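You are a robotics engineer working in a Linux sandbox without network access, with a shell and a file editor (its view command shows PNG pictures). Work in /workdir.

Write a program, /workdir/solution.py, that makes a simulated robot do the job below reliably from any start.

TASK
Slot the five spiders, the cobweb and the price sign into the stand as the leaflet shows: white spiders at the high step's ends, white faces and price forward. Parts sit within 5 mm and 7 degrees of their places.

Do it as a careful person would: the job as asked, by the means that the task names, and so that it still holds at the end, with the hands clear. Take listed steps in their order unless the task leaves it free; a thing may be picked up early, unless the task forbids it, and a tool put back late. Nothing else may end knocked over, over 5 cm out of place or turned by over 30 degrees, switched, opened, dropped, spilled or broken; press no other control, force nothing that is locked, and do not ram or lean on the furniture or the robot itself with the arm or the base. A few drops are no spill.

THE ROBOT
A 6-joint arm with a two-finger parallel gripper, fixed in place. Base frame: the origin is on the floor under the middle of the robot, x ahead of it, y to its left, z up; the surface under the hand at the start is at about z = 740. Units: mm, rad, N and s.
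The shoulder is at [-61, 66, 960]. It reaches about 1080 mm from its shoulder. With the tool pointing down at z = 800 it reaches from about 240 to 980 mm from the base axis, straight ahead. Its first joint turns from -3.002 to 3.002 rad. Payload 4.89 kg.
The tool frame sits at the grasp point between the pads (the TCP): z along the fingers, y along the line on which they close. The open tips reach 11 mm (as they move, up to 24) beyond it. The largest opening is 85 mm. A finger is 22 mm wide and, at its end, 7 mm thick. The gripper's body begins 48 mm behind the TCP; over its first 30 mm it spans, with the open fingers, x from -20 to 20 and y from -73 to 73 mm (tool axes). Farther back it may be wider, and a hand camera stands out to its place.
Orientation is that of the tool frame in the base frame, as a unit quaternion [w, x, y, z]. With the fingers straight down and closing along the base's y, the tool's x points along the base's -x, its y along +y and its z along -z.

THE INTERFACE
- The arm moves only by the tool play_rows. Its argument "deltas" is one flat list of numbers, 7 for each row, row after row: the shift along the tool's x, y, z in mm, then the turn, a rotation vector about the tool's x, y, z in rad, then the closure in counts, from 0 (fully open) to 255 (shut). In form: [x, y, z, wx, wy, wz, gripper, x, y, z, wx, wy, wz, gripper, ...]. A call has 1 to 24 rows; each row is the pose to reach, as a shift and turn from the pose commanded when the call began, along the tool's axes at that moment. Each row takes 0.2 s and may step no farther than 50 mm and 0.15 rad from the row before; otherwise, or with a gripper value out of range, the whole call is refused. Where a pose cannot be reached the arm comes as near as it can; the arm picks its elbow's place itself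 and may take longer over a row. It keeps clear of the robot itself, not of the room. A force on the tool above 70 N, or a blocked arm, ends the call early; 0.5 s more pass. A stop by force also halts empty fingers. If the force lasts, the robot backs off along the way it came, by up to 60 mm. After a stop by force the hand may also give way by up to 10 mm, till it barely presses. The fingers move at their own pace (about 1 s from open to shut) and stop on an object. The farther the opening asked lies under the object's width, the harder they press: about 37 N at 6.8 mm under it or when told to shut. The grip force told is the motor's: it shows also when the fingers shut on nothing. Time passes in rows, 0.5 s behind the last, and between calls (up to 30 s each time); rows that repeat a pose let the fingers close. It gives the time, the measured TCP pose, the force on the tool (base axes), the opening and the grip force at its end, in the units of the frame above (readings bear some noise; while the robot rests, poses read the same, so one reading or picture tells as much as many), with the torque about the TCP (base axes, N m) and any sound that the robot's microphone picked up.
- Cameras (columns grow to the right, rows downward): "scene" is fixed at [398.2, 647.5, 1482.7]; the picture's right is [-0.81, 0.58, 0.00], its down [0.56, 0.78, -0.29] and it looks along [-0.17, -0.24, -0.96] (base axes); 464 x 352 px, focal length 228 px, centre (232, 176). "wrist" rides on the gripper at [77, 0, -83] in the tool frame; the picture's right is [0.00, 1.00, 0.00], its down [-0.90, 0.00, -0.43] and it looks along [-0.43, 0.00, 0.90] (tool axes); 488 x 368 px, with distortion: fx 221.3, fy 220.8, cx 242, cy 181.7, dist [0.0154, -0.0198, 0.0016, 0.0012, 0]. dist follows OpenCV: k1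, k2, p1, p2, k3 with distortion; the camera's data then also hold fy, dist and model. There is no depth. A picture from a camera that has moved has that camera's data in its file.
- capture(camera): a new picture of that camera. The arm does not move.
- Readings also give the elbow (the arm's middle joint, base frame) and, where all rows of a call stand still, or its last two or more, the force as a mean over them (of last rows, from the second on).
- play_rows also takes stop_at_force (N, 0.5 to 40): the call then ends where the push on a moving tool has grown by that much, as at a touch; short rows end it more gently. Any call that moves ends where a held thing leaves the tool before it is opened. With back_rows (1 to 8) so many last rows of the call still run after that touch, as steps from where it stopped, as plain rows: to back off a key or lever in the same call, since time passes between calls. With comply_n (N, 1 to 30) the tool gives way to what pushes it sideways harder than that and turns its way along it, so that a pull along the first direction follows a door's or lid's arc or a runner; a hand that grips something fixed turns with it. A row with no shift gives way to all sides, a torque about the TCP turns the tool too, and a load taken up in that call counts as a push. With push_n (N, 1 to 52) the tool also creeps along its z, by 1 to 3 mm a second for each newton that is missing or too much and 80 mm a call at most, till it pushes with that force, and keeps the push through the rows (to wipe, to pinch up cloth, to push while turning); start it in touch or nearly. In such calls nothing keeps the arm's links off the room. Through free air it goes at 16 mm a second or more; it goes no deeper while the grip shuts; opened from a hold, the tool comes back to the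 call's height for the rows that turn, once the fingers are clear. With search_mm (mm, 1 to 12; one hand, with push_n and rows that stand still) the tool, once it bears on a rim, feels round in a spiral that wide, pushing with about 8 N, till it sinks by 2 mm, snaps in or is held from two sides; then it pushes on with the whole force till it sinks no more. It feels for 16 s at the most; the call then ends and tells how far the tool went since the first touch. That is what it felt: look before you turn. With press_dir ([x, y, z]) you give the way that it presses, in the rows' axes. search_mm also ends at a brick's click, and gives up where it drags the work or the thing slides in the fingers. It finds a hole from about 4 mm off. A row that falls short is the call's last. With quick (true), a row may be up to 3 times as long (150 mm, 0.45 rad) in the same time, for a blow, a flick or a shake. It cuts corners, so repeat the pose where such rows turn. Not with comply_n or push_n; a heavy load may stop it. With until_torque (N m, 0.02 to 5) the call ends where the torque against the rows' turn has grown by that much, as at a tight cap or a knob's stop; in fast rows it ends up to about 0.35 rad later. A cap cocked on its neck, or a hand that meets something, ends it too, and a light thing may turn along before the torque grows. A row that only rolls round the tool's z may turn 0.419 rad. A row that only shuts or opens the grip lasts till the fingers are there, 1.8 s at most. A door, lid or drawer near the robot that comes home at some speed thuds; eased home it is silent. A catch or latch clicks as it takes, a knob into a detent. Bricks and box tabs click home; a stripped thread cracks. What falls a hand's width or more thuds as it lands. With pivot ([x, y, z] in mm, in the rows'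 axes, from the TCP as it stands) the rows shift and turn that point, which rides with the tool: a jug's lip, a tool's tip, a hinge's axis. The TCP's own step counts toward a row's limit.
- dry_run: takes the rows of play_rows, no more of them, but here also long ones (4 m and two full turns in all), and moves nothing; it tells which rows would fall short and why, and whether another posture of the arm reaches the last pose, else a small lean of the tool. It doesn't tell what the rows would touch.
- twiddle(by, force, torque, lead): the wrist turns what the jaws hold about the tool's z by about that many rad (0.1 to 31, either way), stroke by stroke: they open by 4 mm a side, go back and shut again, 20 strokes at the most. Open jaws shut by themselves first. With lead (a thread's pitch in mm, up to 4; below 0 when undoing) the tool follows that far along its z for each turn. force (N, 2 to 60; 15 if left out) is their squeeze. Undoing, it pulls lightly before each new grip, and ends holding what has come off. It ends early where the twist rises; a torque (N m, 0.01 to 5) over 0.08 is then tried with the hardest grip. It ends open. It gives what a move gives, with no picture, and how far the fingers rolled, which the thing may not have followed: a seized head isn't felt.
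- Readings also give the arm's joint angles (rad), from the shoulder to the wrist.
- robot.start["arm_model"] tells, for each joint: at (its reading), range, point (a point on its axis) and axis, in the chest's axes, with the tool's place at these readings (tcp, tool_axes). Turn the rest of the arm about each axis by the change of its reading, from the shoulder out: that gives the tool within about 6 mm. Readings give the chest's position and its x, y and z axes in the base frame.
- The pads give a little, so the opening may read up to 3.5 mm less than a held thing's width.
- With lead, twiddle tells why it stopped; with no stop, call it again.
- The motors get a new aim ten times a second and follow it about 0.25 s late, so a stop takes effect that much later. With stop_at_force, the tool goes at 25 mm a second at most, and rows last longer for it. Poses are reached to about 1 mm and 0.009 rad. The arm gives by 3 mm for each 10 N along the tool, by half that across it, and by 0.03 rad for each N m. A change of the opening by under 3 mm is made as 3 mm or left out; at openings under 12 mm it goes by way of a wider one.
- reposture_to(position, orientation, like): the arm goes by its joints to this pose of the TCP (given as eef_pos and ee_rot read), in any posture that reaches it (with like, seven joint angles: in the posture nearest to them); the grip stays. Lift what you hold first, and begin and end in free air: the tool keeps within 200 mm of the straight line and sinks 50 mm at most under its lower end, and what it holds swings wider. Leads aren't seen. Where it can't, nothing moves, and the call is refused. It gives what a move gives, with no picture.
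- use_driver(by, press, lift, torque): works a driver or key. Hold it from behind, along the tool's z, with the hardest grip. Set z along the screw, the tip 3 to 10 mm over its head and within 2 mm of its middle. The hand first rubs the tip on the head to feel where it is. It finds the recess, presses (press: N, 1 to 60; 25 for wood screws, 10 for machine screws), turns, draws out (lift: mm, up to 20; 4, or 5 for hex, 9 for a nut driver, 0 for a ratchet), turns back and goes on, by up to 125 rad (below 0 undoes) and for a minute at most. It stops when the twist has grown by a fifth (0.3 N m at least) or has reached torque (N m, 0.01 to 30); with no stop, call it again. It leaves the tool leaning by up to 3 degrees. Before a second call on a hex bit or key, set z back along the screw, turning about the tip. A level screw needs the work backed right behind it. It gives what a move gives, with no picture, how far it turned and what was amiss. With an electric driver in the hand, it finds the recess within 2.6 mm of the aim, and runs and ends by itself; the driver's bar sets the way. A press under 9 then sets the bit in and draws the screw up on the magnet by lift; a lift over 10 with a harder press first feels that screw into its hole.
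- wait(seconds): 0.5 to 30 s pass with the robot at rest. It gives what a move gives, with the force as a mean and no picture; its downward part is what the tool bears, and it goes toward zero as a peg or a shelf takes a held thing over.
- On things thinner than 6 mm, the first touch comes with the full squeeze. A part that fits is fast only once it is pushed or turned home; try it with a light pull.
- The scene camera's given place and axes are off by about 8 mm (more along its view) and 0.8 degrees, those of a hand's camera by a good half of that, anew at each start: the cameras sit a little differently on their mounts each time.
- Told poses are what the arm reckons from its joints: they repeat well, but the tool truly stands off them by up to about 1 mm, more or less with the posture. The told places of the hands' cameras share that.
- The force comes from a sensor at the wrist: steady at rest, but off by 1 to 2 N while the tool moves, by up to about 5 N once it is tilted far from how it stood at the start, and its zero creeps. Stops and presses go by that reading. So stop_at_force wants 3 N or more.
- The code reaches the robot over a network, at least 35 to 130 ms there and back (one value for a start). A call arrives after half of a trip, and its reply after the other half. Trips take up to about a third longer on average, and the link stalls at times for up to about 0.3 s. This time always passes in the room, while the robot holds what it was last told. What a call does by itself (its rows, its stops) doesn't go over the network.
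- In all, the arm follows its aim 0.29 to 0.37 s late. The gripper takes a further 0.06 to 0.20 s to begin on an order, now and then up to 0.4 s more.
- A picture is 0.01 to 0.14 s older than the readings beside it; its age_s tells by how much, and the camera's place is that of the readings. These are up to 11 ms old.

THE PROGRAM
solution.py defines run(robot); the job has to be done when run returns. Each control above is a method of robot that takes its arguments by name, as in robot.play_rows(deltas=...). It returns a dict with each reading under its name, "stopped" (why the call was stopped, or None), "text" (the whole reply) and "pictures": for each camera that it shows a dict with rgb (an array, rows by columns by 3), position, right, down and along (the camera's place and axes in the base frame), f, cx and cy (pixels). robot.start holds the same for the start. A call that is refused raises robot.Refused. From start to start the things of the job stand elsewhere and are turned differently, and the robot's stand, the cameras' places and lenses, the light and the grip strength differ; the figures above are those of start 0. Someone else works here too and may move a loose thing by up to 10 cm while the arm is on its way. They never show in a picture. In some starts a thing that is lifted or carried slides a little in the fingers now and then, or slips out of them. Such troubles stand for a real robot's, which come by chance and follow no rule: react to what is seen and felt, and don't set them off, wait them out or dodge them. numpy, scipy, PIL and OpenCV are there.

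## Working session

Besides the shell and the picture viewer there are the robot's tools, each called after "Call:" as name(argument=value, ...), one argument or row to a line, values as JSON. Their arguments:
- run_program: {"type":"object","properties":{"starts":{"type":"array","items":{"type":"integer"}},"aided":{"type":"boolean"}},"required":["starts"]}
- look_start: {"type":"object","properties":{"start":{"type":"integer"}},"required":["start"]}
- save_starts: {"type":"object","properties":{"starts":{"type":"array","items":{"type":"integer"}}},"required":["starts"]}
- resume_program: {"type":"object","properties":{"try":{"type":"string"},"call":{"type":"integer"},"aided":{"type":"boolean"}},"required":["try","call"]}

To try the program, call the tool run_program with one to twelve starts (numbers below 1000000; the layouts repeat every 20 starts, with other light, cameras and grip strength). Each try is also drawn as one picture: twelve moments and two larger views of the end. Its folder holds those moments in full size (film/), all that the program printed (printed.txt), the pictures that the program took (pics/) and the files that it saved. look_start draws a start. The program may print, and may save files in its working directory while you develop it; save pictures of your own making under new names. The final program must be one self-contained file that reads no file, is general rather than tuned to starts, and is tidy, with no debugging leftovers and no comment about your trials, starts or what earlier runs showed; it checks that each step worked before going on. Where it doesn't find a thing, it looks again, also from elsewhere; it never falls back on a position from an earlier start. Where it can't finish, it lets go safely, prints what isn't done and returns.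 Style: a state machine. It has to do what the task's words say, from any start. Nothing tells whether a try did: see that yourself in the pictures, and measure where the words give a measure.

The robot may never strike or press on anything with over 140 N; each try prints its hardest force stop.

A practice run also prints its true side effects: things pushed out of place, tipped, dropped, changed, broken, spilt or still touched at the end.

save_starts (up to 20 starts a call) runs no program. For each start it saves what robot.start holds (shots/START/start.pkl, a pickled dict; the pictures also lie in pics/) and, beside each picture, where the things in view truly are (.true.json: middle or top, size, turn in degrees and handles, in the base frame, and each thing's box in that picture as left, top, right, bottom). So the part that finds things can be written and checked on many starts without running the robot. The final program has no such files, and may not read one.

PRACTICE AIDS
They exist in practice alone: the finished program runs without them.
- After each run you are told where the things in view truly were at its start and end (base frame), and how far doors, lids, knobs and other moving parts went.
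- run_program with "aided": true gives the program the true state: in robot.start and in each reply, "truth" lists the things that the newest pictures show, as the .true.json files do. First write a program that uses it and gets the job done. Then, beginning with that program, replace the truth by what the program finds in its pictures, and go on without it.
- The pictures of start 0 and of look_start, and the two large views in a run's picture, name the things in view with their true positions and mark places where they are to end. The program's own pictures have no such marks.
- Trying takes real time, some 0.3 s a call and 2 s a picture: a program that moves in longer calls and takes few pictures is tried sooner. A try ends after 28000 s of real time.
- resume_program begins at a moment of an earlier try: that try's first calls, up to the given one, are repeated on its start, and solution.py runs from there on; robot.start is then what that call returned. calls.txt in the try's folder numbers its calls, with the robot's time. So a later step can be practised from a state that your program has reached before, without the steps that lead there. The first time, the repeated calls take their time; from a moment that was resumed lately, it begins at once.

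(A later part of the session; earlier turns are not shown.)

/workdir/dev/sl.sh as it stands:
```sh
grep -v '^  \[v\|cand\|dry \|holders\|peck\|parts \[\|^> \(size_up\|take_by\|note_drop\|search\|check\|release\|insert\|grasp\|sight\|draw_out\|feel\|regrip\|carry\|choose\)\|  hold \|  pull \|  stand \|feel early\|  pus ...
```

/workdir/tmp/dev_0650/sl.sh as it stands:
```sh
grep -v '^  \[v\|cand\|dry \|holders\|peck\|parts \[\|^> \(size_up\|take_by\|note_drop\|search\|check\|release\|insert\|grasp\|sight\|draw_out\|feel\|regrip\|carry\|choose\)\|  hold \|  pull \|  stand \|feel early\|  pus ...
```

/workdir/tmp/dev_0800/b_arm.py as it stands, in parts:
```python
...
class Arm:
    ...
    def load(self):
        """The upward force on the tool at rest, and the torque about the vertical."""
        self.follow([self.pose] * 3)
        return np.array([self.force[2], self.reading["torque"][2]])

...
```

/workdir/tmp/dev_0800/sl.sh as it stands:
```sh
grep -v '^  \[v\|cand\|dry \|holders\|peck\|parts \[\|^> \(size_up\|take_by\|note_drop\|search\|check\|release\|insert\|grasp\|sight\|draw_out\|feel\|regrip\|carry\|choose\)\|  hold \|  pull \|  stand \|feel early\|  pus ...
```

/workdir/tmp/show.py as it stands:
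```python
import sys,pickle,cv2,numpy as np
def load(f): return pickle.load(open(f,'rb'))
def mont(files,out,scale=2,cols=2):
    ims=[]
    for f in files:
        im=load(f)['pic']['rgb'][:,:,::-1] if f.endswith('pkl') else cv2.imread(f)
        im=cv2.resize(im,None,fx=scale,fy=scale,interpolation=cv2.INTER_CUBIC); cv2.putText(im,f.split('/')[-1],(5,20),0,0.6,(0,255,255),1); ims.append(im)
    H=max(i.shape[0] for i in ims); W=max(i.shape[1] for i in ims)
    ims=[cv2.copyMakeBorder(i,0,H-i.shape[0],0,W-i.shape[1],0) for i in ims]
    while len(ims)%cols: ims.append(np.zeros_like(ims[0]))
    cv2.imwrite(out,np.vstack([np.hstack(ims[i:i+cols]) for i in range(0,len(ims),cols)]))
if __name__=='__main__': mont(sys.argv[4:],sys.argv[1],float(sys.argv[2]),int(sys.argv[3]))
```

View /workdir/tmp/a.png

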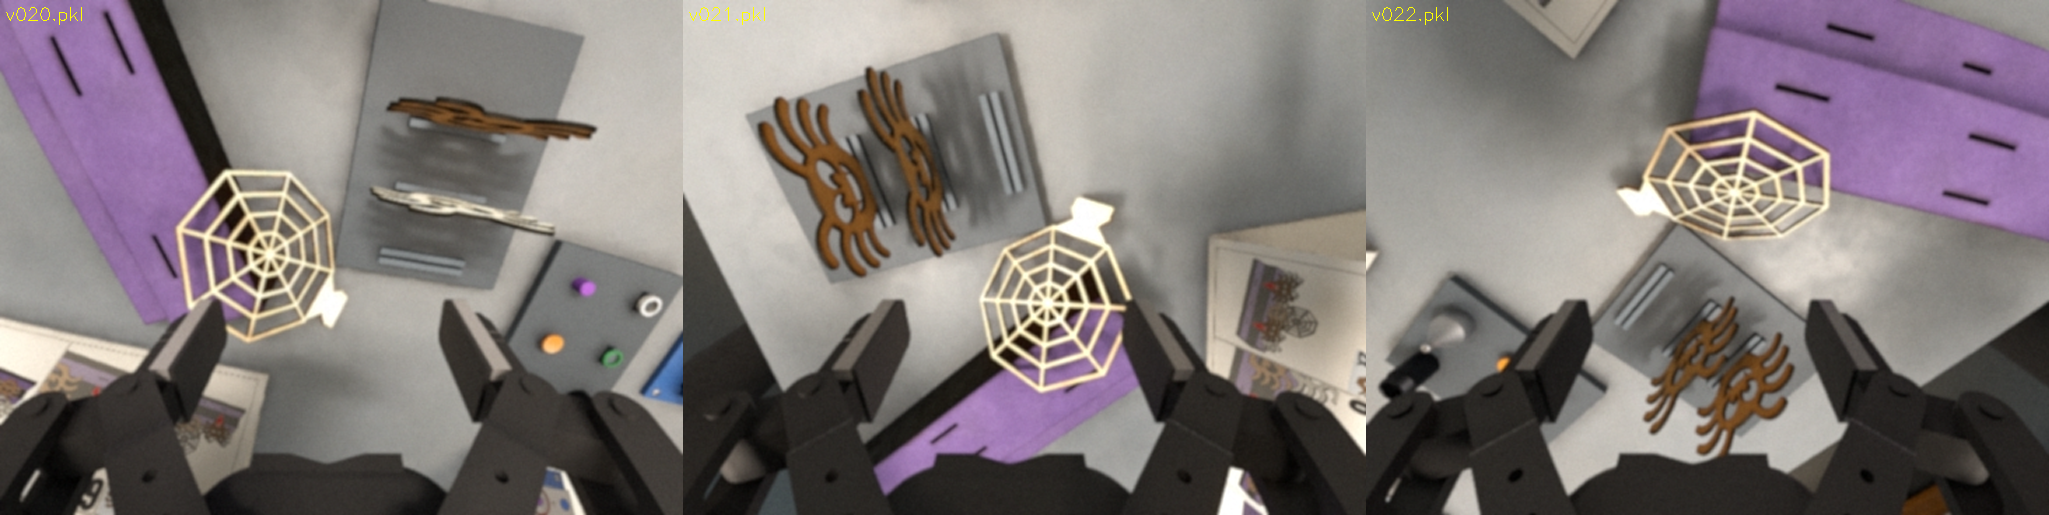

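View /workdir/runs/054_start208/film.png

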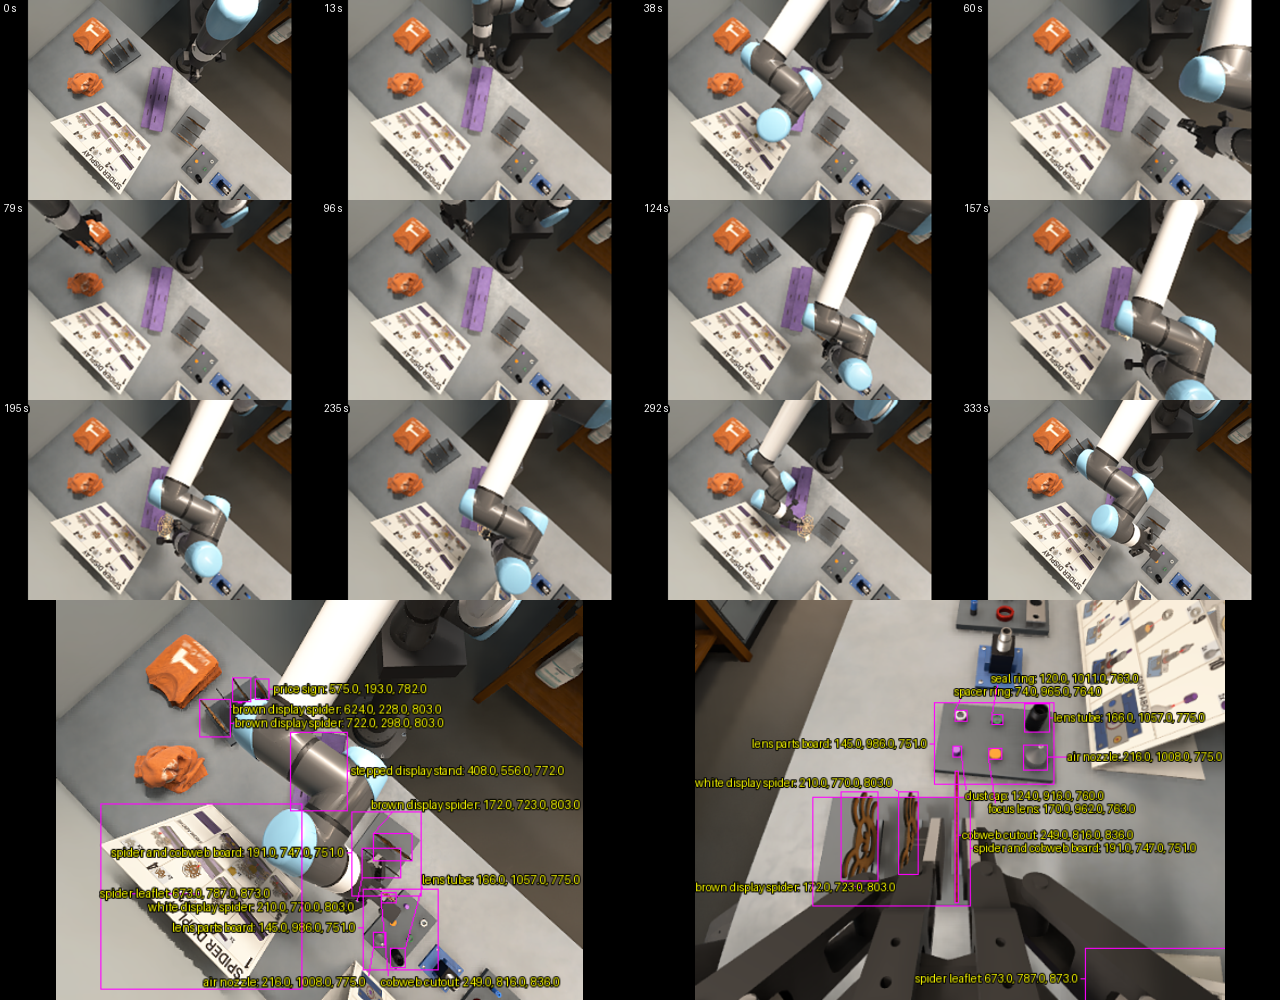

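```bash
cd /workdir/runs; cat > /tmp/q.py <<'E'
import re,glob
for f in sorted(glob.glob('*/log.txt')):
    if int(f[:3])<28: continue
    kind=None
    for l in open(f):
        m=re.match(r'DROP (\w+ ?\w*) ',l) 
        if l.startswith('  chose'): kind=l.split()[1]
        if kind=='price' and (l.startswith('  FELL') or l.startswith('  close')) and '054_start205' not in f:
            print(f[:14], re.sub(r'array|\s+',' ',l)[:150])
E
python /tmp/q.py | tail -70
```

```text
040_start103/l  close 0.73 [-10.07 -6.01 -17.86 -10.2 5.96 -8.64] tilt [79.4 11.8] middle [607.47 8.04 763.52] 
040_start103/l  close 0.72 [ 1.06 0.34 -0.7 1.49 -2.77 -0.75] tilt [80.84 9.44] middle [607.59 8.68 762.9 ] 
040_start103/l  close 0.73 [ 0.73 0.38 -0.03 -0.09 -2.21 0.7 ] tilt [80.77 9.24] middle [608.09 8.48 762.79] 
040_start103/l  FELL 0.85 ( ([605.93, 13.07, 751.43]),  ([ 22.45, 112.39])) [([606.0, 12.0, 753.0], 34.0, 23)] from [608.41 7.83 767.24] 
040_start103/l  close 0.84 [-0.09 -1.85 -0.17 -0.91 0.15 -0.25] tilt [ 23.38 113.29] middle [605.68 13.35 752.78] 
040_start103/l  FELL 0.96 ( ([439.19, 296.26, 740.09]),  ([ 1.32, 88.68])) [([440.0, 296.0, 741.0], 162.0, 0)] from [437.87 290.8 741.98] 
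040_start103/l  close 0.96 [ 0.13 -1.83 0.11 -1.21 -0.02 -0.58] tilt [ 0.56 89.89] middle [439.05 296.22 741.33] 
040_start103/l  FELL 0.96 ( ([481.2 , 369.51, 740.01]),  ([ 1.88, 91.57])) [([482.0, 369.0, 741.0], 162.0, 0)] from [437.65 291.95 741.34] 
040_start103/l  close 0.95 [-0.04 -0.18 -0.03 1.45 0.1 -1.51] tilt [ 0.49 90.12] middle [481.19 369.53 740.91] 
040_start104/l  FELL 0.97 ( ([446.76, 74.5 , 746.97]),  ([ 16.23, 106.23])) [([446.0, 74.0, 749.0], -60.0, 164)] from [479.26 97.57 773.25] 
040_start104/l  close 0.98 [-0.21 -0.83 -0.33 -0.6 0.1 -0.94] tilt [ 16.83 106.83] middle [446.98 74.46 747.57] 
040_start104/l  FELL 0.97 ( ([408.67, 73.84, 739.67]),  ([ 0.07, 90.03])) [([408.0, 73.0, 741.0], -58.0, 180)] from [443.26 72.3 746.27] 
040_start104/l  close 0.98 [-0.15 -0.15 0.79 -0.41 -0.04 -0.66] tilt [ 0.84 90.44] middle [408.09 73.27 739.62] 
040_start104/l  FELL 0.85 ( ([365.83, 273.05, 739.71]),  ([11.39, 88.72])) [([363.0, 273.0, 741.0], 18.0, 180)] from [364.03 268.39 741.75] 
040_start104/l  close 0.85 [ 1.09 -2. 0.75 -0.32 -1.93 -0.52] tilt [10.84 88.67] middle [364.98 273.1 741.5 ] 
040_start104/l  FELL 0.85 ( ([382.13, 251.4 , 739.64]),  ([ 6.15, 88.98])) [([378.0, 255.0, 741.0], 11.0, 180)] from [361.25 270.58 741.6 ] 
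040_start104/l  close 0.84 [-0.85 -0.48 0.2 0.14 0.66 3.05] tilt [ 3.24 88.79] middle [381.8 250.89 740.12] 
040_start104/l  FELL 0.98 ( ([381.63, 276.63, 740.23]),  ([ 0.46, 89.68])) [([381.0, 276.0, 741.0], -1.0, 180)] from [377.47 252.1 740.22] 
040_start104/l  close 0.98 [-0.07 0.67 0.1 0.28 -0.07 -0.54] tilt [ 0.63 89.41] middle [381.73 276.53 739.7 ] 
041_start127/l  FELL 0.98 ( ([446.19, 244.75, 741.45]),  ([ 0.84, 89.16])) [([447.0, 245.0, 741.0], -3.0, 180)] from [575.39 140.73 773.24] 
041_start127/l  close 0.99 [-0.15 1. -0.11 -0.2 0.33 -0.07] tilt [ 0.64 89.36] middle [446.17 244.85 740.35] 
041_start127/l  close 0.92 [ 1.51 4.4 2.12 5.17 -1.02 1.35] tilt [95.16 5.27] middle [448.99 513.84 779.94] 
041_start129/l  FELL 0.93 ( ([459.11, 178.99, 761.78]),  ([10.34, 80.12])) [([460.0, 178.0, 762.0], -26.0, 13)] from [434.1 140.75 773.3 ] 
041_start129/l  close 0.93 [ 0.09 -0.38 0.22 0.45 -0.07 -0.81] tilt [11.02 79.68] middle [459.17 179.08 762.42] 
041_start129/l  FELL 0.87 ( ([152.82, 752.55, 738.34]),  ([28.2 , 62.23])) [([152.0, 752.0, 741.0], 180.0, 180)] from [ 94.76 525.97 773.3 ] 
041_start129/l  close 0.98 [ 1.6 -8.84 -1.03 -22. 1.5 4.64] tilt [ 5.86 84.15] middle [154.98 750.7 735.4 ] 
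041_start129/l  FELL 0.95 ( ([619.32, 295.97, 740.91]),  ([ 1.46, 91.41])) [([620.0, 296.0, 741.0], 142.0, 0)] from [574.46 240.79 773.3 ] 
041_start129/l  close 0.96 [-0.23 0.08 -0.35 0.65 0.2 -1.31] tilt [ 1.2 90.76] middle [619.64 296.16 741.16] 
041_start129/l  FELL 0.83 ( ([140.91, 620.4 , 750.77]),  ([10.6 , 91.08])) [([139.0, 620.0, 752.0], -176.0, 16)] from [107.17 501.48 773.3 ] 
041_start129/l  close 0.82 [-0.7 1.53 0.54 3.19 2.64 0.24] tilt [10.58 87.47] middle [140.33 620.89 750.93] 
041_start129/l  FELL 0.97 ( ([275.54, 275.53, 740.29]),  ([ 0.92, 89.25])) [([275.0, 274.0, 741.0], -41.0, 0)] from [273.14 264.94 741.8 ] 
041_start129/l  close 0.96 [ 0.19 -0.63 0.05 0.09 -0.13 -0.43] tilt [ 0.85 89.16] middle [275.66 275.47 740.96] 
041_start129/l  FELL 0.97 ( ([268.9 , 269.38, 740.62]),  ([ 0.8 , 90.48])) [([269.0, 269.0, 741.0], -126.0, 0)] from [273.14 264.94 741.8 ] 
041_start129/l  close 0.96 [-0.17 0.18 0.07 0.6 -0.07 0.03] tilt [ 0.69 89.87] middle [269.09 269.51 740.74] 
041_start129/l  FELL 0.98 ( ([-27.85, 603.12, 754.74]),  ([ 0.46, 89.99])) [([-27.0, 602.0, 755.0], -48.0, 180)] from [ -6.9 621.12 773.3 ] 
041_start129/l  close 0.99 [-0.05 -0.27 0.02 -0.12 -0.01 0.42] tilt [ 0.12 90.11] middle [-27.82 603.06 754.95] 
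041_start130/l  FELL 0.56 ( ([ 498.71, -303.18, 787.25]),  ([33.63, 81.89])) [] from [ 399.16 -207.46 772.73] 
041_start130/l  FELL 0.57 ( ([ 434.84, -310.44, 740.74]),  ([58.42, 56.52])) [] from [ 399.16 -207.46 772.73] 
041_start130/l  FELL 0.8 ( ([298.26, 26.13, 771.46]),  ([ 89.59, 162.73])) [] from [ 399.16 -207.46 772.73] 
041_start130/l  close 0.79 [ 4.67 5.31 2.57 6.52 -14.1 -2.19] tilt [ 83.58 172.77] middle [301. 25.39 769.29] 
045_start1004/  FELL 0.93 ( ([407.5 , 312.14, 750.03]),  ([19.46, 70.59])) [] from [365.53 341.19 773.82] 
045_start1004/  close 0.92 [-0.18 -1.67 0.83 0.67 -0.06 1.61] tilt [20.08 69.92] middle [407.41 312.41 752.2 ] 
045_start1004/  FELL 0.96 ( ([295.29, 334.37, 740.27]),  ([ 0.66, 90.57])) [] from [289.86 335.14 742.32] 
045_start1004/  close 0.96 [-0.07 -1.06 -0.15 0.78 0.28 0.45] tilt [ 0.81 89.79] middle [295.45 334.42 741.72] 
045_start1004/  FELL 0.91 ( ([362.33, 419.25, 759.53]),  ([ 0.14, 89.98])) [] from [355.5 406.99 773.82] 
045_start1004/  close 0.92 [ 0.17 -1.92 0.34 -1.06 -0.09 0.21] tilt [ 1.09 91.03] middle [362.61 419.46 760.93] 
045_start1004/  FELL 0.91 ( ([362.13, 418.98, 760.33]),  ([ 0.4, 89.7])) [] from [365.05 423.25 760.85] 
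045_start1004/  close 0.92 [ 0.41 -1. 0.57 -1.16 -0.65 0.46] tilt [ 0.88 90.86] middle [362.51 419.41 760.75] 
045_start1004/  FELL 0.91 ( ([362.26, 419. , 760.36]),  ([ 0.31, 89.71])) [] from [364.94 423.19 760.68] 
045_start1004/  close 0.92 [ 0.34 -0.8 0.54 -1.03 -0.74 0.56] tilt [ 0.86 90.73] middle [362.53 419.46 760.65] 
045_start1004/  FELL 0.91 ( ([362.34, 418.94, 760.21]),  ([ 0.41, 89.83])) [] from [364.95 423.25 760.6 ] 
045_start1004/  close 0.92 [ 0.23 -0.97 0.49 -1.02 -0.7 0.68] tilt [ 0.91 90.85] middle [362.49 419.41 760.67] 
054_start206/l  FELL 0.93 ( ([481.42, 425.43, 759.52]),  ([ 3.28, 86.92])) [([481.0, 426.0, 761.0], -43.0, 0)] from [466.97 415.09 773.07] 
054_start206/l  close 0.93 [-0.06 -2.14 0.22 -2.28 -0.3 0.14] tilt [ 1.28 89.2 ] middle [481.36 425.69 760.53] 
054_start206/l  FELL 0.81 ( ([456.76, 400.84, 756.32]),  ([ 25.04, 115.03])) [([452.0, 397.0, 755.0], -48.0, 29)] from [392.54 337.02 760.6 ] 
054_start206/l  close 0.94 [ 0.31 1.26 63.57 1.26 -179.96 3.06] tilt [26.98 63.02] middle [452.2 397.18 753.27] 
054_start206/l  FELL 0.97 ( ([402.76, 349.91, 739.21]),  ([ 0.57, 89.61])) [([402.0, 351.0, 741.0], 71.0, 0)] from [394.21 352.25 741.57] 
054_start206/l  close 0.96 [-0.03 -1.51 0.14 -0.24 0.29 0.57] tilt [ 1. 89.86] middle [402.68 350.08 740.6 ] 
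054_start209/l  FELL 0.98 ( ([204.42, 305.37, 741.01]),  ([ 1.39, 90.44])) [([203.0, 305.0, 741.0], -176.0, 180)] from [305.43 329.29 773.06] 
054_start209/l  close 0.98 [ 0.01 0.63 -0.06 0.38 0.08 -0.78] tilt [ 0.53 90.05] middle [204.47 305.3 740.57] 
054_start209/l  FELL 0.98 ( ([182.77, 302.23, 740.54]),  ([ 0.76, 90.19])) [([182.0, 301.0, 741.0], -174.0, 180)] from [204.92 322.85 773.06] 
054_start209/l  close 0.98 [-0.17 -0.3 -0.09 0.06 0.03 -0.37] tilt [ 0.39 90.14] middle [182.62 302.13 740.87] 
054_start209/l  FELL 0.85 ( ([275.55, 267.59, 740.37]),  ([ 0.37, 89.71])) [([269.0, 268.0, 741.0], 54.0, 180)] from [273.72 264.62 741.56] 
054_start209/l  close 0.82 [ 0.75 0.76 -0.85 0.29 -1.8 -0.4 ] tilt [ 0.61 89.41] middle [276.38 267.84 739.75] 
054_start209/l  FELL 0.85 ( ([271.04, 270.19, 741.23]),  ([12.24, 89.26])) [([268.0, 269.0, 741.0], 53.0, 180)] from [272.41 265.72 739.79] 
054_start209/l  close 0.84 [ 0.44 -1.74 0.64 -1.91 0.41 1.34] tilt [13.61 91.21] middle [270.08 269.92 741.88] 
054_start209/l  FELL 0.98 ( ([280.26, 266.24, 740.7 ]),  ([ 1.04, 90.92])) [([280.0, 266.0, 741.0], 52.0, 180)] from [268.36 265.76 741.78] 
054_start209/l  close 0.98 [ 0.1 0.54 0.32 0.18 -0.07 1.13] tilt [ 0.98 90.73] middle [280.47 265.99 740.25] 
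054_start210/l  FELL 0.98 ( ([ 329.78, -254.85, 740.41]),  ([ 1.4 , 91.12])) [([329.0, -255.0, 741.0], -9.0, 180)] from [ 402.36 -207.79 773.99] 
054_start210/l  close 0.98 [ 0.12 -0.79 -0.12 -0.3 -0.32 0.09] tilt [ 1.61 91.42] middle [ 329.84 -254.75 741.05] 
```

```bash
cd /workdir/runs; W=190 sh ../dev/sl.sh 054_start200 | tail -32; echo; W=190 sh ../dev/sl.sh 054_start209 | tail -22
```

```text
 close 0.98 [ 0.01 0.04 -0.04 0.16 -0.02 0.03] tilt [ 0.14 89.87] middle [ 89.73 701.71 762.75]
> pinch 5 t 1111.7 call 621
 rooms [ 18. 12. 18. -14. 18. 11. 33. 23. 20.]
 down [ 0.36 -0.46 0.95 -0.09 0.14 0.14] [-90. -60. 0.] [ 0.2 0.7 -0.2]
 pinched 67.0 29.1 [-0.8 0.2 2.4]
> stand_up 5 t 1133.0 call 635
DROP brown spider stand_up 1144.6 moved [-527.81 472.85 139.47]
 FELL 0.97 (([137.11, 737.45, 759.32]), ([ 18.92, 108.22])) [([138.0, 738.0, 760.0], -75.0, 19)]
 no route []
 close 0.98 [0.11 0.28 0.14 0.02 0.01 0.05] tilt [ 18.89 108.2 ] middle [137.2 737.32 759.04]
> pinch 5 t 1191.4 call 665
 rooms [ 2. -1. 2. -16. 2. -9. 41. 8. 14.]
 lays [-7, -7, -4, -3]
 down [ 0.77 0.49 -0.19 0.49 -0.24 -0.1 ] [ 90. 120. 0.] [-0.2 -0.6 1.1]
 pinched 67.3 29.2 [0.5 0.5 2.4]
> lay_down 5 t 1222.1 call 688
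 lays [-7, -7, -4, -3]
 propped [-0.12 1.08 0.3 0.2 -0.14 -0.05] [-0.3 -0.7 2.5] T [0.3 0.1 1.2] yaw 0.1 tilt 0 h 4.0
 FELL 0.98 (([125.53, 503.16, 740.37]), ([ 0.07, 89.94])) [([126.0, 504.0, 741.0], 4.0, 0)]
 close 0.98 [-0.11 -0.55 -0.15 0.06 0.01 0.03] tilt [ 0.12 89.88] middle [125.44 503. 740.97]
> pinch 5 t 1307.2 call 732
 rooms [ 0. 0. 0. 0. 3. 3. 11. 22. 15.]
 down [-0.04 -1.18 0.33 -0.15 -0.02 -0.18] [-90. -60. 0.] [-0.4 0.7 0.5]
 pinched 67.0 29.7 [-0.4 0.7 -0.6]
> stand_up 5 t 1338.7 call 750
 in hand False 0.92 [ 1.28 -0. -1.32 0. -0.32 -0. ] T [-1.3 -0.3 0.9] yaw 0.2 tilt 90 h 99.0 67.0
 groove 1.24 [ 0. -0.75 0. 0. 0. 0. ]
 stood [-1.24 0.68 -8.01 0.13 0.19 -0.08] [-0.2 -1.6 6.2]
 chose brown spider [ 94.1 751.87] [105. -59. 19.] [-27. 0. 56.] [180. -0. 0.] roll [-1.09 1.93 1.89]
 seated 5 0.86 [ 0.39 0. 0.38 0.15 -0.41 -0. ] True T [ 0.2 -0.9 -0.3] yaw 0.5 tilt 90 h 99.0
> finish 5 t 1456.0 call 813
END [(0, 'T [-0.3 -0.6 -0.8] yaw 0.5 tilt 90 h 165.0'), (1, 'T [-0.7 -1.1 -0.3] yaw 179.5 tilt 90 h 99.0'), (2, 'T [-0.6 -2.4 -0.3] yaw 0.5 tilt 90 h 99.0'), (3, 'T [ 0.1 -0.3 -0.3] yaw 0.5 

 pinched 0.0 32.2 [ 2.4 -5.2 16.1]
 FELL 0.85 (([271.04, 270.19, 741.23]), ([12.24, 89.26])) [([268.0, 269.0, 741.0], 53.0, 180)]
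 close 0.84 [ 0.44 -1.74 0.64 -1.91 0.41 1.34] tilt [13.61 91.21] middle [270.08 269.92 741.88]
> pinch 6 t 1150.1 call 730
 rooms [-87. -66. -96. -79. -87. -87. -45. -45. 14. 14. 0. 8. -6.]
 lays [-30, -30, -30, -30]
 down [ 0.34 -8.69 -1.01 0.1 -0.03 -0.11] [90. 90. 0.] [ 0.1 -1.1 3.2]
 pinched 0.0 31.9 [ 0. -0.6 1.9]
 FELL 0.98 (([280.26, 266.24, 740.7 ]), ([ 1.04, 90.92])) [([280.0, 266.0, 741.0], 52.0, 180)]
 close 0.98 [ 0.1 0.54 0.32 0.18 -0.07 1.13] tilt [ 0.98 90.73] middle [280.47 265.99 740.25]
> pinch 6 t 1242.1 call 782
 rooms [15. 11. 19. 7. 22. 11. 26. 26. 29. 29. 7. 17. 0.]
 down [-0.61 -1.82 0. -0.34 0.11 0.15] [90. 45. 0.] [ 2.6 -0.8 -1.5]
 pinched 58.1 40.3 [ 2.7 -0.3 -0.9]
> stand_up 6 t 1267.5 call 795
 in hand False 0.95 [-0.63 0. -1.35 0. 0.16 0. ] T [-0.2 -0.7 0. ] yaw 179.7 tilt 89 h 58.0 58.1
 groove 1.16 [ 0.01 1.25 0. 0. 0. -0.5 ]
 stood [-1.06 -0.04 -8. 0.17 0.01 0.09] [ 4.7 -0.4 10.8]
 chose price sign [ 8.68 632.29] [ 0. -59. 19.] [ 0. 0. 47.] [-0. -0. 0.] roll [-0.81 0.83 0.83]
 seated 6 0.93 [-0.19 0.02 4.56 -0.21 -1.17 0.01] True T [-0.8 -0.1 -0.3] yaw 0.5 tilt 90 h 57.0
> finish 6 t 1372.7 call 854
END [(0, 'T [-1. 2.7 -0.3] yaw 0.5 tilt 88 h 165.0'), (1, 'T [-0.3 1.5 0.2] yaw 0.5 tilt 88 h 98.0'), (2, 'T [-1.3 -1.2 0.2] yaw 0.5 tilt 90 h 99.0'), (3, 'T [0.1 0. 0.2] yaw -0.5 tilt 90 h 
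```

```bash
cd /workdir/runs/054_start200; grep -n "DROP\|FELL\|close\|^> \|\[v0\|rooms\|down\|pinched\|drag" log.txt | sed -n '/DROP brown/,$p' | cut -c1-150 | awk '{printf "%s | ", $0; if ($0 !~ /\[v0/) printf "\n"}' | sed -n 1,60p; ls film
```

```text
54:DROP brown spider carry 195.5 moved [ 98.12 -18.59 220.63] | 
55:> note_drop 1 t 195.5 call 102 | 
56:> search 1 t 195.5 call 102 | 
57:  [v017] | 58:  [v018] | 59:  [v019] | 61:  FELL 0.97 (array([ 67.88, 618.78, 757.47]), array([11.56, 85.84])) [([68.0, 619.0, 758.0], -62.0, 169)] from [114.82 642.74 790.63] | 
62:> size_up 1 t 218.3 call 115 | 
63:  [v020] | 64:  [v021] | 65:  [v022] | 66:  close 0.98 [-0.13  0.1  -0.02  0.13  0.    0.03] tilt [11.58 85.71] middle [ 67.96 618.68 757.46] | 
67:> take_by_faces 1 t 250.0 call 128 | 
68:> pinch 1 t 250.0 call 128 | 
69:  rooms [20. 16. 23. 12. 24. 24.  0.  0.  0.] | 
71:  down [-0.44  0.94  0.02 -0.1   0.03  0.17] [90. 45.  0.] [ 0.4 -1.1  2.3] | 
72:  pinched 67.3 28.5 [ 0.2 -0.8  4.1] | 
73:  [v023] | 74:> stand_up 1 t 269.3 call 140 | 
76:  [v024] | 83:> choose 1 t 311.5 call 163 | 
85:> sight 1 t 311.5 call 166 | 
86:  [v025] | 88:> grasp 1 t 321.5 call 171 | 
90:> draw_out 1 t 332.4 call 176 | 
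92:> carry 1 t 335.2 call 178 | 
93:  [v026] | 95:> feel 1 t 351.9 call 185 | 
96:  [v027] | 98:> regrip 1 t 360.5 call 189 | 
100:> feel_again 1 t 367.0 call 193 | 
102:> feel 1 t 372.4 call 196 | 
104:> insert 1 t 374.9 call 197 | 
107:> release 1 t 382.8 call 202 | 
109:> check 1 t 387.2 call 204 | 
110:  [v028] | 112:> choose 1 t 391.4 call 208 | 
114:> sight 2 t 391.4 call 211 | 
115:  [v029] | 117:> grasp 2 t 403.0 call 216 | 
119:> draw_out 2 t 414.0 call 221 | 
121:> carry 2 t 416.8 call 223 | 
122:  [v030] | 124:> feel 2 t 430.0 call 229 | 
125:  [v031] | 127:> insert 2 t 438.6 call 233 | 
130:> release 2 t 447.1 call 239 | 
132:> check 2 t 451.5 call 241 | 
133:  [v032] | 135:> choose 2 t 454.7 call 245 | 
137:> sight 3 t 454.7 call 248 | 
138:  [v033] | 140:> grasp 3 t 463.8 call 252 | 
142:> draw_out 3 t 474.8 call 257 | 
144:> carry 3 t 477.6 call 259 | 
145:  [v034] | 147:> feel 3 t 490.4 call 265 | 
148:  [v035] | 150:> insert 3 t 499.0 call 269 | 
154:> release 3 t 510.5 call 277 | 
156:> check 3 t 515.5 call 279 | 
157:  [v036] | 159:> choose 3 t 518.8 call 283 | 
161:> sight 4 t 518.8 call 286 | 
162:  [v037] | 164:> grasp 4 t 529.7 call 291 | 
166:> draw_out 4 t 540.7 call 296 | 
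168:> carry 4 t 543.5 call 298 | 
169:  [v038] | 171:> feel 4 t 557.1 call 304 | 
172:  [v039] | 174:> regrip 4 t 565.7 call 308 | 
176:> feel_again 4 t 571.8 call 312 | 
177:  [v040] | 179:> insert 4 t 574.6 call 315 | 
182:> release 4 t 581.8 call 319 | 
184:> check 4 t 585.1 call 321 | 
185:  [v041] | 187:> choose 4 t 588.7 call 325 | 
189:> sight 5 t 588.7 call 328 | 
190:  [v042] | 192:> grasp 5 t 600.0 call 333 | 
194:> draw_out 5 t 611.0 call 338 | 
196:> carry 5 t 613.8 call 340 | 
197:DROP brown spider carry 620.5 moved [ -3.77   0.93 131.66] | 
198:> note_drop 5 t 620.5 call 345 | 
00_0s.png
01_45s.png
02_94s.png
03_139s.png
04_217s.png
05_340s.png
06_529s.png
07_692s.png
08_861s.png
09_1009s.png
10_1248s.png
11_1457s.png
```

```bash
cd /workdir/runs/054_start200; sed -n '198,300p' log.txt | grep -v "cand\|peck\|push" | cut -c1-150 | awk '{printf "%s | ", $0; if ($0 !~ /\[v0/) printf "\n"}' | head -50; python /workdir/tmp/show.py /workdir/tmp/a.png 1.0 4 $(ls v04[4-9].pkl v05[0-9].pkl)
```

```text
> note_drop 5 t 620.5 call 345 | 
  [v043] |   parts [('pri', array([469., 156.]), -55, 0.91)] | 
> search 5 t 627.2 call 349 | 
  [v044] |   [v045] |   [v046] |   FELL 0.94 (array([636.44, 328.41, 765.05]), array([13.32, 77.98])) [([637.0, 329.0, 766.0], -13.0, 13)] from [611.23 261.5  790.63] | 
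> size_up 5 t 648.9 call 362 | 
  [v047] |   [v048] |   [v049] |   close 0.94 [-0.2   0.2  -0.15  0.51  0.02  0.18] tilt [13.7  77.48] middle [636.2  328.27 765.24] | 
> take_by_faces 5 t 680.3 call 375 | 
> pinch 5 t 680.3 call 375 | 
  rooms [ 9.  2. 14.  2. 15. 15.  6. 16. 16.] | 
  holders [(-19, False), (-19, False), (-19, False), (-19, False), (-15, False)] | 
  down [ 0.81  1.55 -0.66 -0.13 -0.19  0.02] [90. 45.  0.] [-0.2  0.4 -0.7] | 
  pinched 0.0 20.2 [-0.4  0.5 -0.6] | 
  [v050] | > search 5 t 703.3 call 388 | 
  [v051] |   [v052] |   [v053] |   FELL 0.91 (array([661.02, 309.24, 754.99]), array([ 0.7 , 89.31])) [([662.0, 310.0, 756.0], -22.0, 1)] from [636.41 329.22 765.45] | 
> size_up 5 t 727.0 call 401 | 
  [v054] |   [v055] |   [v056] |   close 0.92 [-0.01  0.59 -0.04  0.07  0.01 -0.4 ] tilt [ 0.83 89.24] middle [661.   309.2  754.45] | 
> take_by_faces 5 t 758.8 call 414 | 
> pinch 5 t 758.8 call 414 | 
  rooms [ 2.  0.  5.  0.  7.  7. 13. 13. 18.] | 
  holders [] | 
  holders [(-20, False), (-20, False), (-20, False), (-20, False), (-20, False)] | 
  down [ 0.23  0.11  0.57 -0.03  0.08  0.09] [-90. -60.   0.] [0.4 0.9 1.3] | 
  pinched 0.0 24.8 [-0.1  0.5 -1. ] | 
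  [v057] | > search 5 t 792.5 call 433 | 
  [v058] |   [v059] |   [v060] |   FELL 0.89 (array([679.68, 293.69, 742.73]), array([ 3.82, 86.52])) [([680.0, 294.0, 744.0], -27.0, 3)] from [661.38 310.13 754.47] | 
> size_up 5 t 818.5 call 447 | 
  [v061] |   [v062] |   [v063] |   close 0.9 [-0.03 -0.52 -0.11 -0.31 -0.02 -0.16] tilt [ 3.47 86.83] middle [679.59 293.6  742.98] | 
> take_by_faces 5 t 848.7 call 460 | 
> pinch 5 t 848.7 call 460 | 
  rooms [ 0.  0.  3.  0.  6.  1.  6. 12. 14.] | 
  holders [] | 
  holders [] | 
  holders [(-19, False), (-19, False), (-19, False), (-19, False), (-15, False)] | 
  holders [(-20, False), (-20, False), (-20, False), (-20, False), (-20, False)] | 
  holders [] | 
  holders [(-39, True), (-20, False), (-20, False), (-20, False), (-20, False)] | 
  holders [] | 
  holders [(-20, False), (-20, False), (-20, False), (-20, False), (-20, False)] | 
  lays [-7, -7, -5, -4] | 
  down [-0.08  0.3   0.35  0.13  0.01 -0.15] [ -90. -120.    0.] [-0.1 -0.8  2.7] | 
  pinched 67.3 29.6 [-0.1 -1.   2.4] | 
  [v064] | > lay_down 5 t 884.7 call 487 | 
  holders [(-19, False), (-19, False), (-19, False), (-19, False), (-15, False)] | 
  holders [(-20, False), (-20, False), (-20, False), (-20, False), (-20, False)] | 
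  holders [] | 
  holders [(-39, True), (-20, False), (-20, False), (-20, False), (-20, False)] | 
  holders [] | 
  holders [(-20, False), (-20, False), (-20, False), (-20, False), (-20, False)] | 
  lays [-7, -7, -5, -4] | 
DROP brown spider lay_down 900.5 moved [ 45.45  -9.49 129.22] | 
```

View /workdir/tmp/a.png

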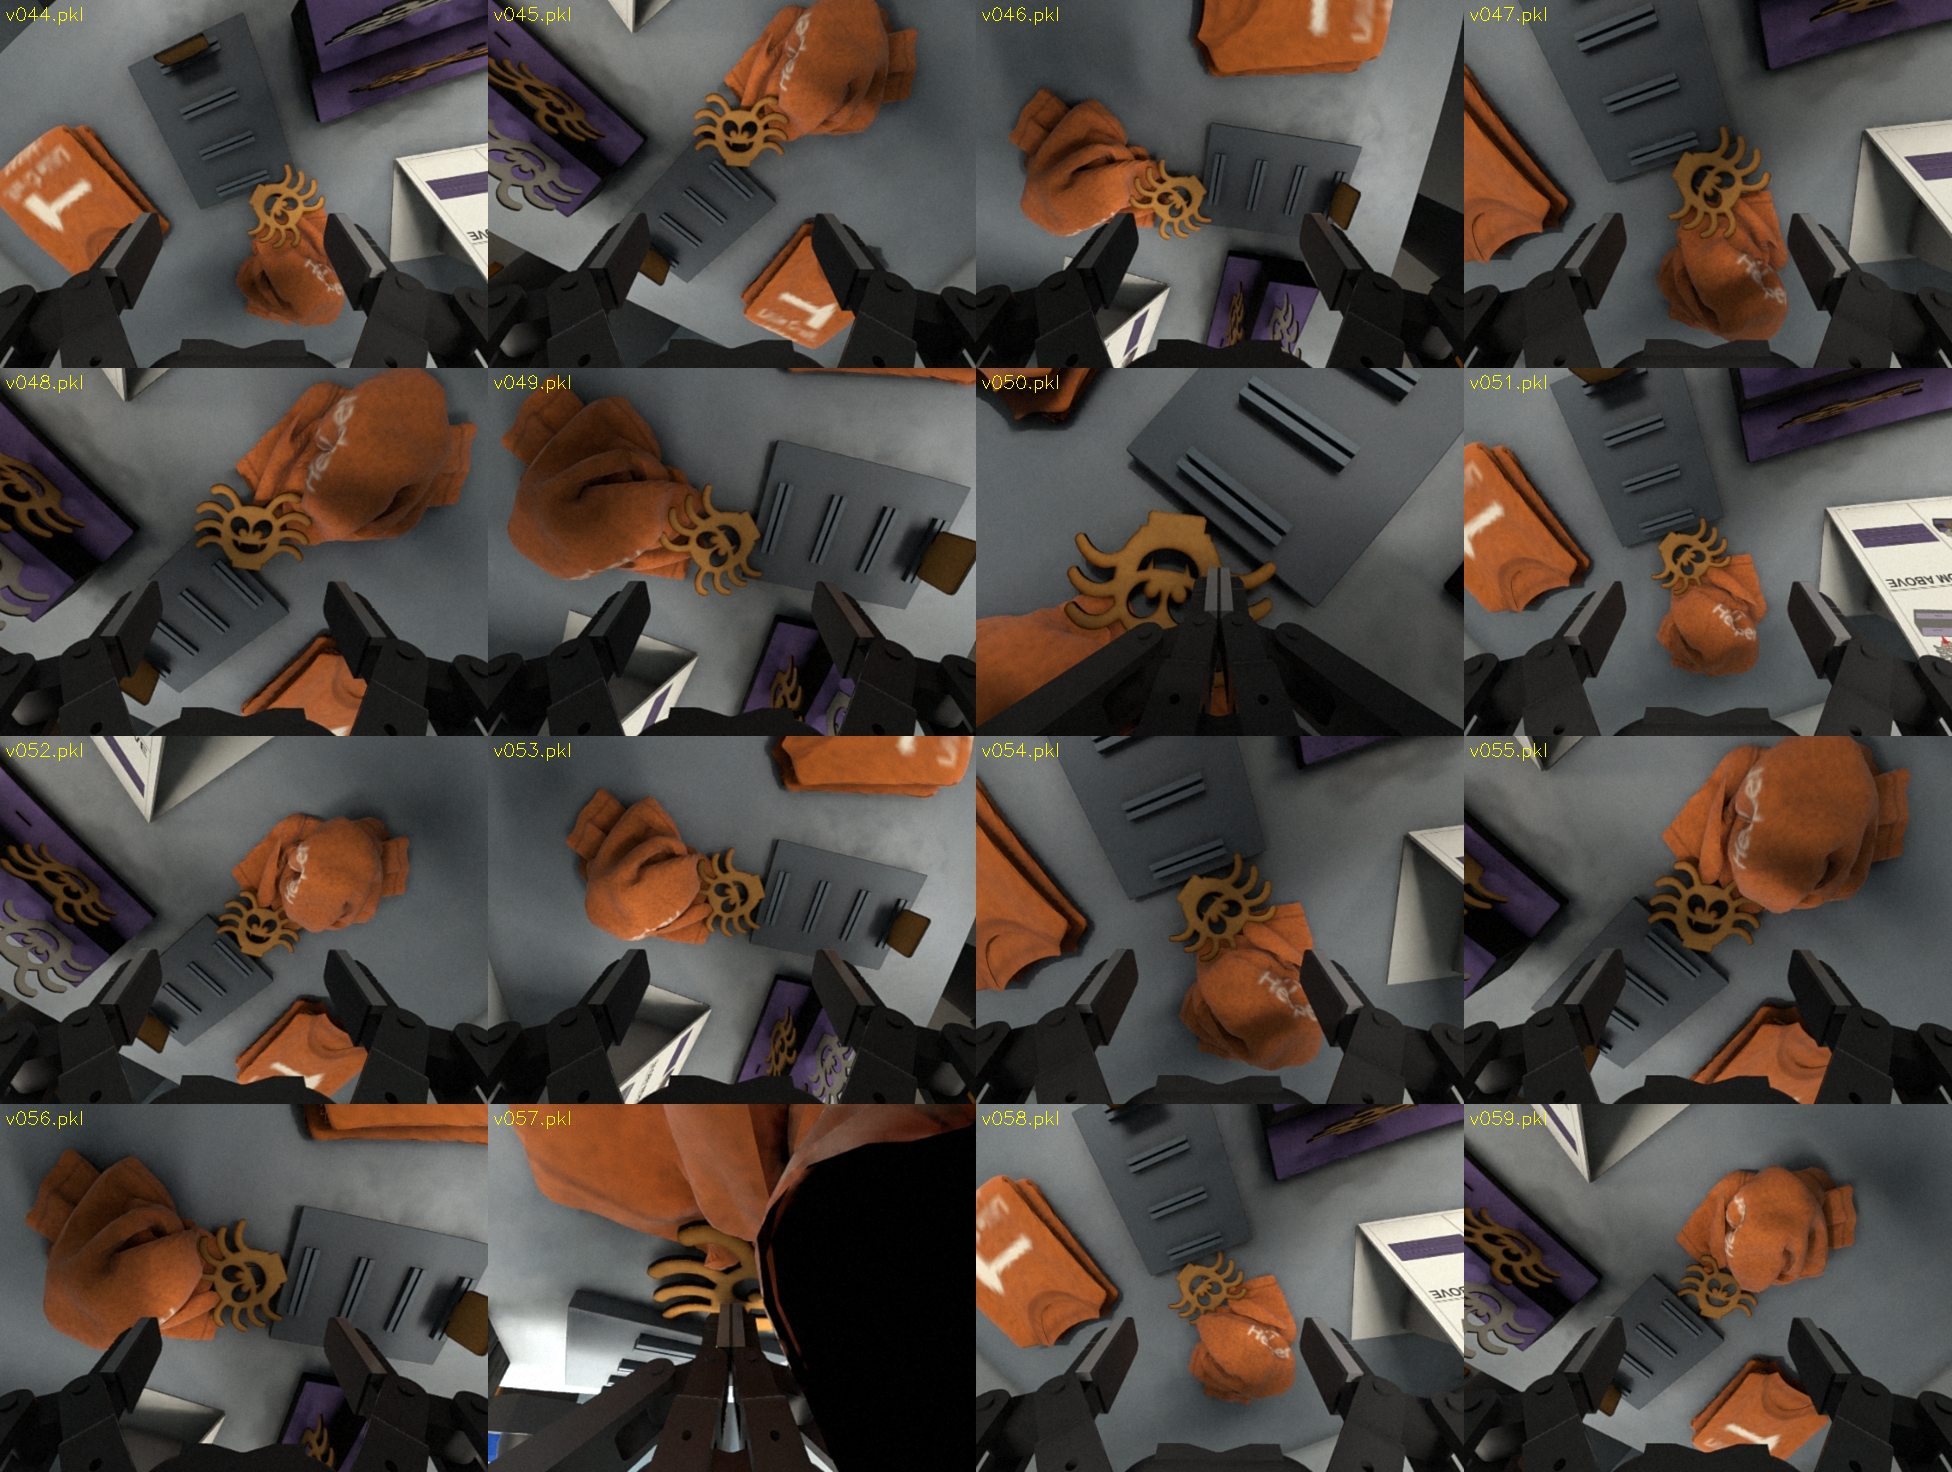

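```bash
cd /workdir/dev; grep -n "def spot_cloth" -A22 d_view.py; cat t_cloth.py; sed -n 1,60p d_view.py; python - <<'E'
import pickle,numpy as np,cv2
d,name,j=pickle.load(open('../runs/054_start200/s414.pkl','rb'))
c=d['cloth']; print(c.shape, np.unique(c[:,2].round()))
im=np.full((700,700,3),255,np.uint8)
for p in c: cv2.circle(im,(int(p[0]-300),int(500-p[1])),3,(0,0,255),-1)
cv2.circle(im,(361,191),8,(255,0,0),2)
cv2.imwrite('/workdir/tmp/a.png',im)
v=pickle.load(open('../runs/054_start200/v044.pkl','rb'))
for t in v['truth']:
    if 'tee' in t['name'] or 'shirt' in t['name']: print(t)
for n in (51,58,61,65,66):
  v=pickle.load(open('../runs/054_start200/v%03d.pkl'%n,'rb'))
  for t in v['truth']:
    if 'tee' in t['name'] or 'shirt' in t['name']: print(n,t['name'],t['centre'],t['size'])
E
```

```text
172:def spot_cloth(view, table):
173-    """Points within the orange shirts that a picture shows."""
174-    cloth = cv2.morphologyEx(np.uint8(view.red > 0.55), cv2.MORPH_OPEN, np.ones((17, 17)))
175-    pixels = 10 * np.argwhere(cloth[::10, ::10].T)
176-    return view.on_level(pixels, table + 45) - Z * 20 if len(pixels) else np.zeros((0, 3))
177-
178-
179-def calibrate(views, stand):
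180-    """Fits the camera's mount and the stand's pose to slots seen from many sides.
181-
182-    Gives both, or None if the pictures do not agree.
183-    """
184-    values = np.r_[np.zeros(6), stand[:3, 3], yaw_of(stand)]
185-
186-    def unpack(values):
187-        for view in views:
188-            view.mount = shift(*values[:3]) @ turn(values[3:6])
189-        return views[0].mount, upright(*values[6:])
190-
191-    def errors(values):
192-        places = apply(unpack(values)[1], MARKS)
193-        misses = [view.project(places[slot]) - pixel for view, slot, pixel in seen]
194-        return np.r_[np.ravel(misses), values[:3] / 30, values[3:6] * 10, (values[8] - TABLE) / 30]
exec(open('load.py').read())
import glob, re
def cloth(view, table):
    mask = cv2.morphologyEx(np.uint8(view.red > 0.55), cv2.MORPH_OPEN, np.ones((17, 17)))
    return mask
tiles=[]
for d in sorted(glob.glob('../runs/045_start*'))+sorted(glob.glob('../runs/041_start*'))[:8]:
    L=open(d+'/log.txt').read()
    seg=L[L.index('> survey'):L.index('> choose')]
    v=re.findall(r'\[v(\d+)\]',seg)[0]
    D=pickle.load(open(d+'/v%s.pkl'%v,'rb')); view=View(D['pic'],D['mount'])
    m=cloth(view,740); im=D['pic']['rgb'].copy()
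    cs,_=cv2.findContours(m,cv2.RETR_LIST,cv2.CHAIN_APPROX_NONE); cv2.drawContours(im,cs,-1,(0,255,0),2)
    tiles.append(cv2.resize(im,(256,193),interpolation=cv2.INTER_AREA))
cv2.imwrite('/tmp/o.png',np.vstack([np.hstack(tiles[i:i+5]) for i in range(0,20,5)])[...,::-1])
# ---------------------------------------------------------------- pictures


def ramp(value, low, high):
    return np.clip((value - low) / (high - low), 0, 1).astype(np.float32)


class View:
    """One picture with its camera. mount is how the camera sits off its told place."""

    def __init__(self, picture, mount=np.eye(4)):
        axes = np.column_stack([picture[key] for key in ("right", "down", "along")])
        self.told = shift(*picture["position"]) @ turn(Rotation.from_matrix(axes).as_rotvec())
        self.mount = mount
        self.focal = np.array([picture["f"], picture.get("fy", picture["f"])])
        self.centre = np.array([picture["cx"], picture["cy"]])
        self.dist = np.array(picture.get("dist", np.zeros(5)), float)
        rgb = picture["rgb"].astype(np.float32) + 8
        chroma = np.log(rgb / rgb[..., 1:2])
        grey = (np.abs(chroma).max(2) < 0.2) & (rgb[..., 1] > 60) & (rgb.max(2) < 255)
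        self.rgb = rgb / np.exp(np.median(chroma[grey], 0)) if grey.any() else rgb
        soft = cv2.GaussianBlur(self.rgb, (0, 0), 0.7)
        self.light = soft[..., 1]
        self.red, self.blue = np.log(soft[..., 0] / self.light), np.log(soft[..., 2] / self.light)
        self.purple = ramp(np.minimum(2 * self.red, self.blue), 0.15, 0.35)
        self.marks = self.slot_marks()

    @property
    def pose(self):
        return self.told @ self.mount

    def project(self, points):
        local = apply(inv(self.pose), points)
        flat = np.clip(local[..., :2] / np.maximum(local[..., 2:], 1.0), -2, 2)
        x, y = flat[..., 0], flat[..., 1]
        r = x * x + y * y
        k1, k2, p1, p2, k3 = self.dist
        gain = 1 + r * (k1 + r * (k2 + r * k3))
        bent = np.stack([x * gain + 2 * p1 * x * y + p2 * (r + 2 * x * x),
                         y * gain + 2 * p2 * x * y + p1 * (r + 2 * y * y)], -1)
        return bent * self.focal + self.centre

    def rays(self, pixels):
        flat = ((np.reshape(pixels, (-1, 1, 2)) - self.centre) / self.focal).astype(float)
        flat = cv2.undistortPoints(flat, np.eye(3), self.dist).reshape(-1, 2)
        return np.column_stack([flat, np.ones(len(flat))]) @ self.pose[:3, :3].T

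    def on_level(self, pixels, height):
        eye, rays = self.pose[:3, 3], self.rays(pixels)
        return eye + rays * ((height - eye[2]) / rays[:, 2:])

    def sample(self, layer, points):
        """A layer's values where these points show; 0 outside the picture."""
        u, v = np.moveaxis(self.project(points), -1, 0)
        return map_coordinates(layer, [v, u], order=1)

    def slot_marks(self):
        """Pixels and darkness of each dark mark that lies within purple."""
        blue = self.rgb[..., 2]
        dark = 1 - blue / cv2.morphologyEx(blue, cv2.MORPH_CLOSE, np.ones((13, 13)))
(152, 3) [766.]
{'name': 'orange t-shirt', 'centre': [748.0, 380.0, 771.0], 'corners': [[641.0, 345.0, 744.0], [865.0, 330.0, 748.0], [844.0, 426.0, 742.0], [628.0, 400.0, 744.0]], 'top_z': 847.0, 'own_corners': [[696.0, 321.0, 741.0], [743.0, 378.0, 741.0], [853.0, 345.0, 741.0], [656.0, 396.0, 741.0]], 'lies_open': 0.2, 'neck': [824.0, 423.0, 745.0]}
{'name': 'folded orange t-shirt', 'centre': [717.0, 32.0, 771.0], 'size': [189.0, 229.0, 21.0], 'yaw': -44.0, 'tilt': 0, 'foot_top_z': [761.0, 782.0]}
{'name': 'folded orange t-shirt', 'centre': [722.0, 42.0, 750.0], 'size': [189.0, 229.0, 21.0], 'yaw': -46.0, 'tilt': 0, 'foot_top_z': [738.0, 762.0]}Traceback (most recent call last):
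  File "<stdin>", line 14, in <module>
KeyError: 'size'
```

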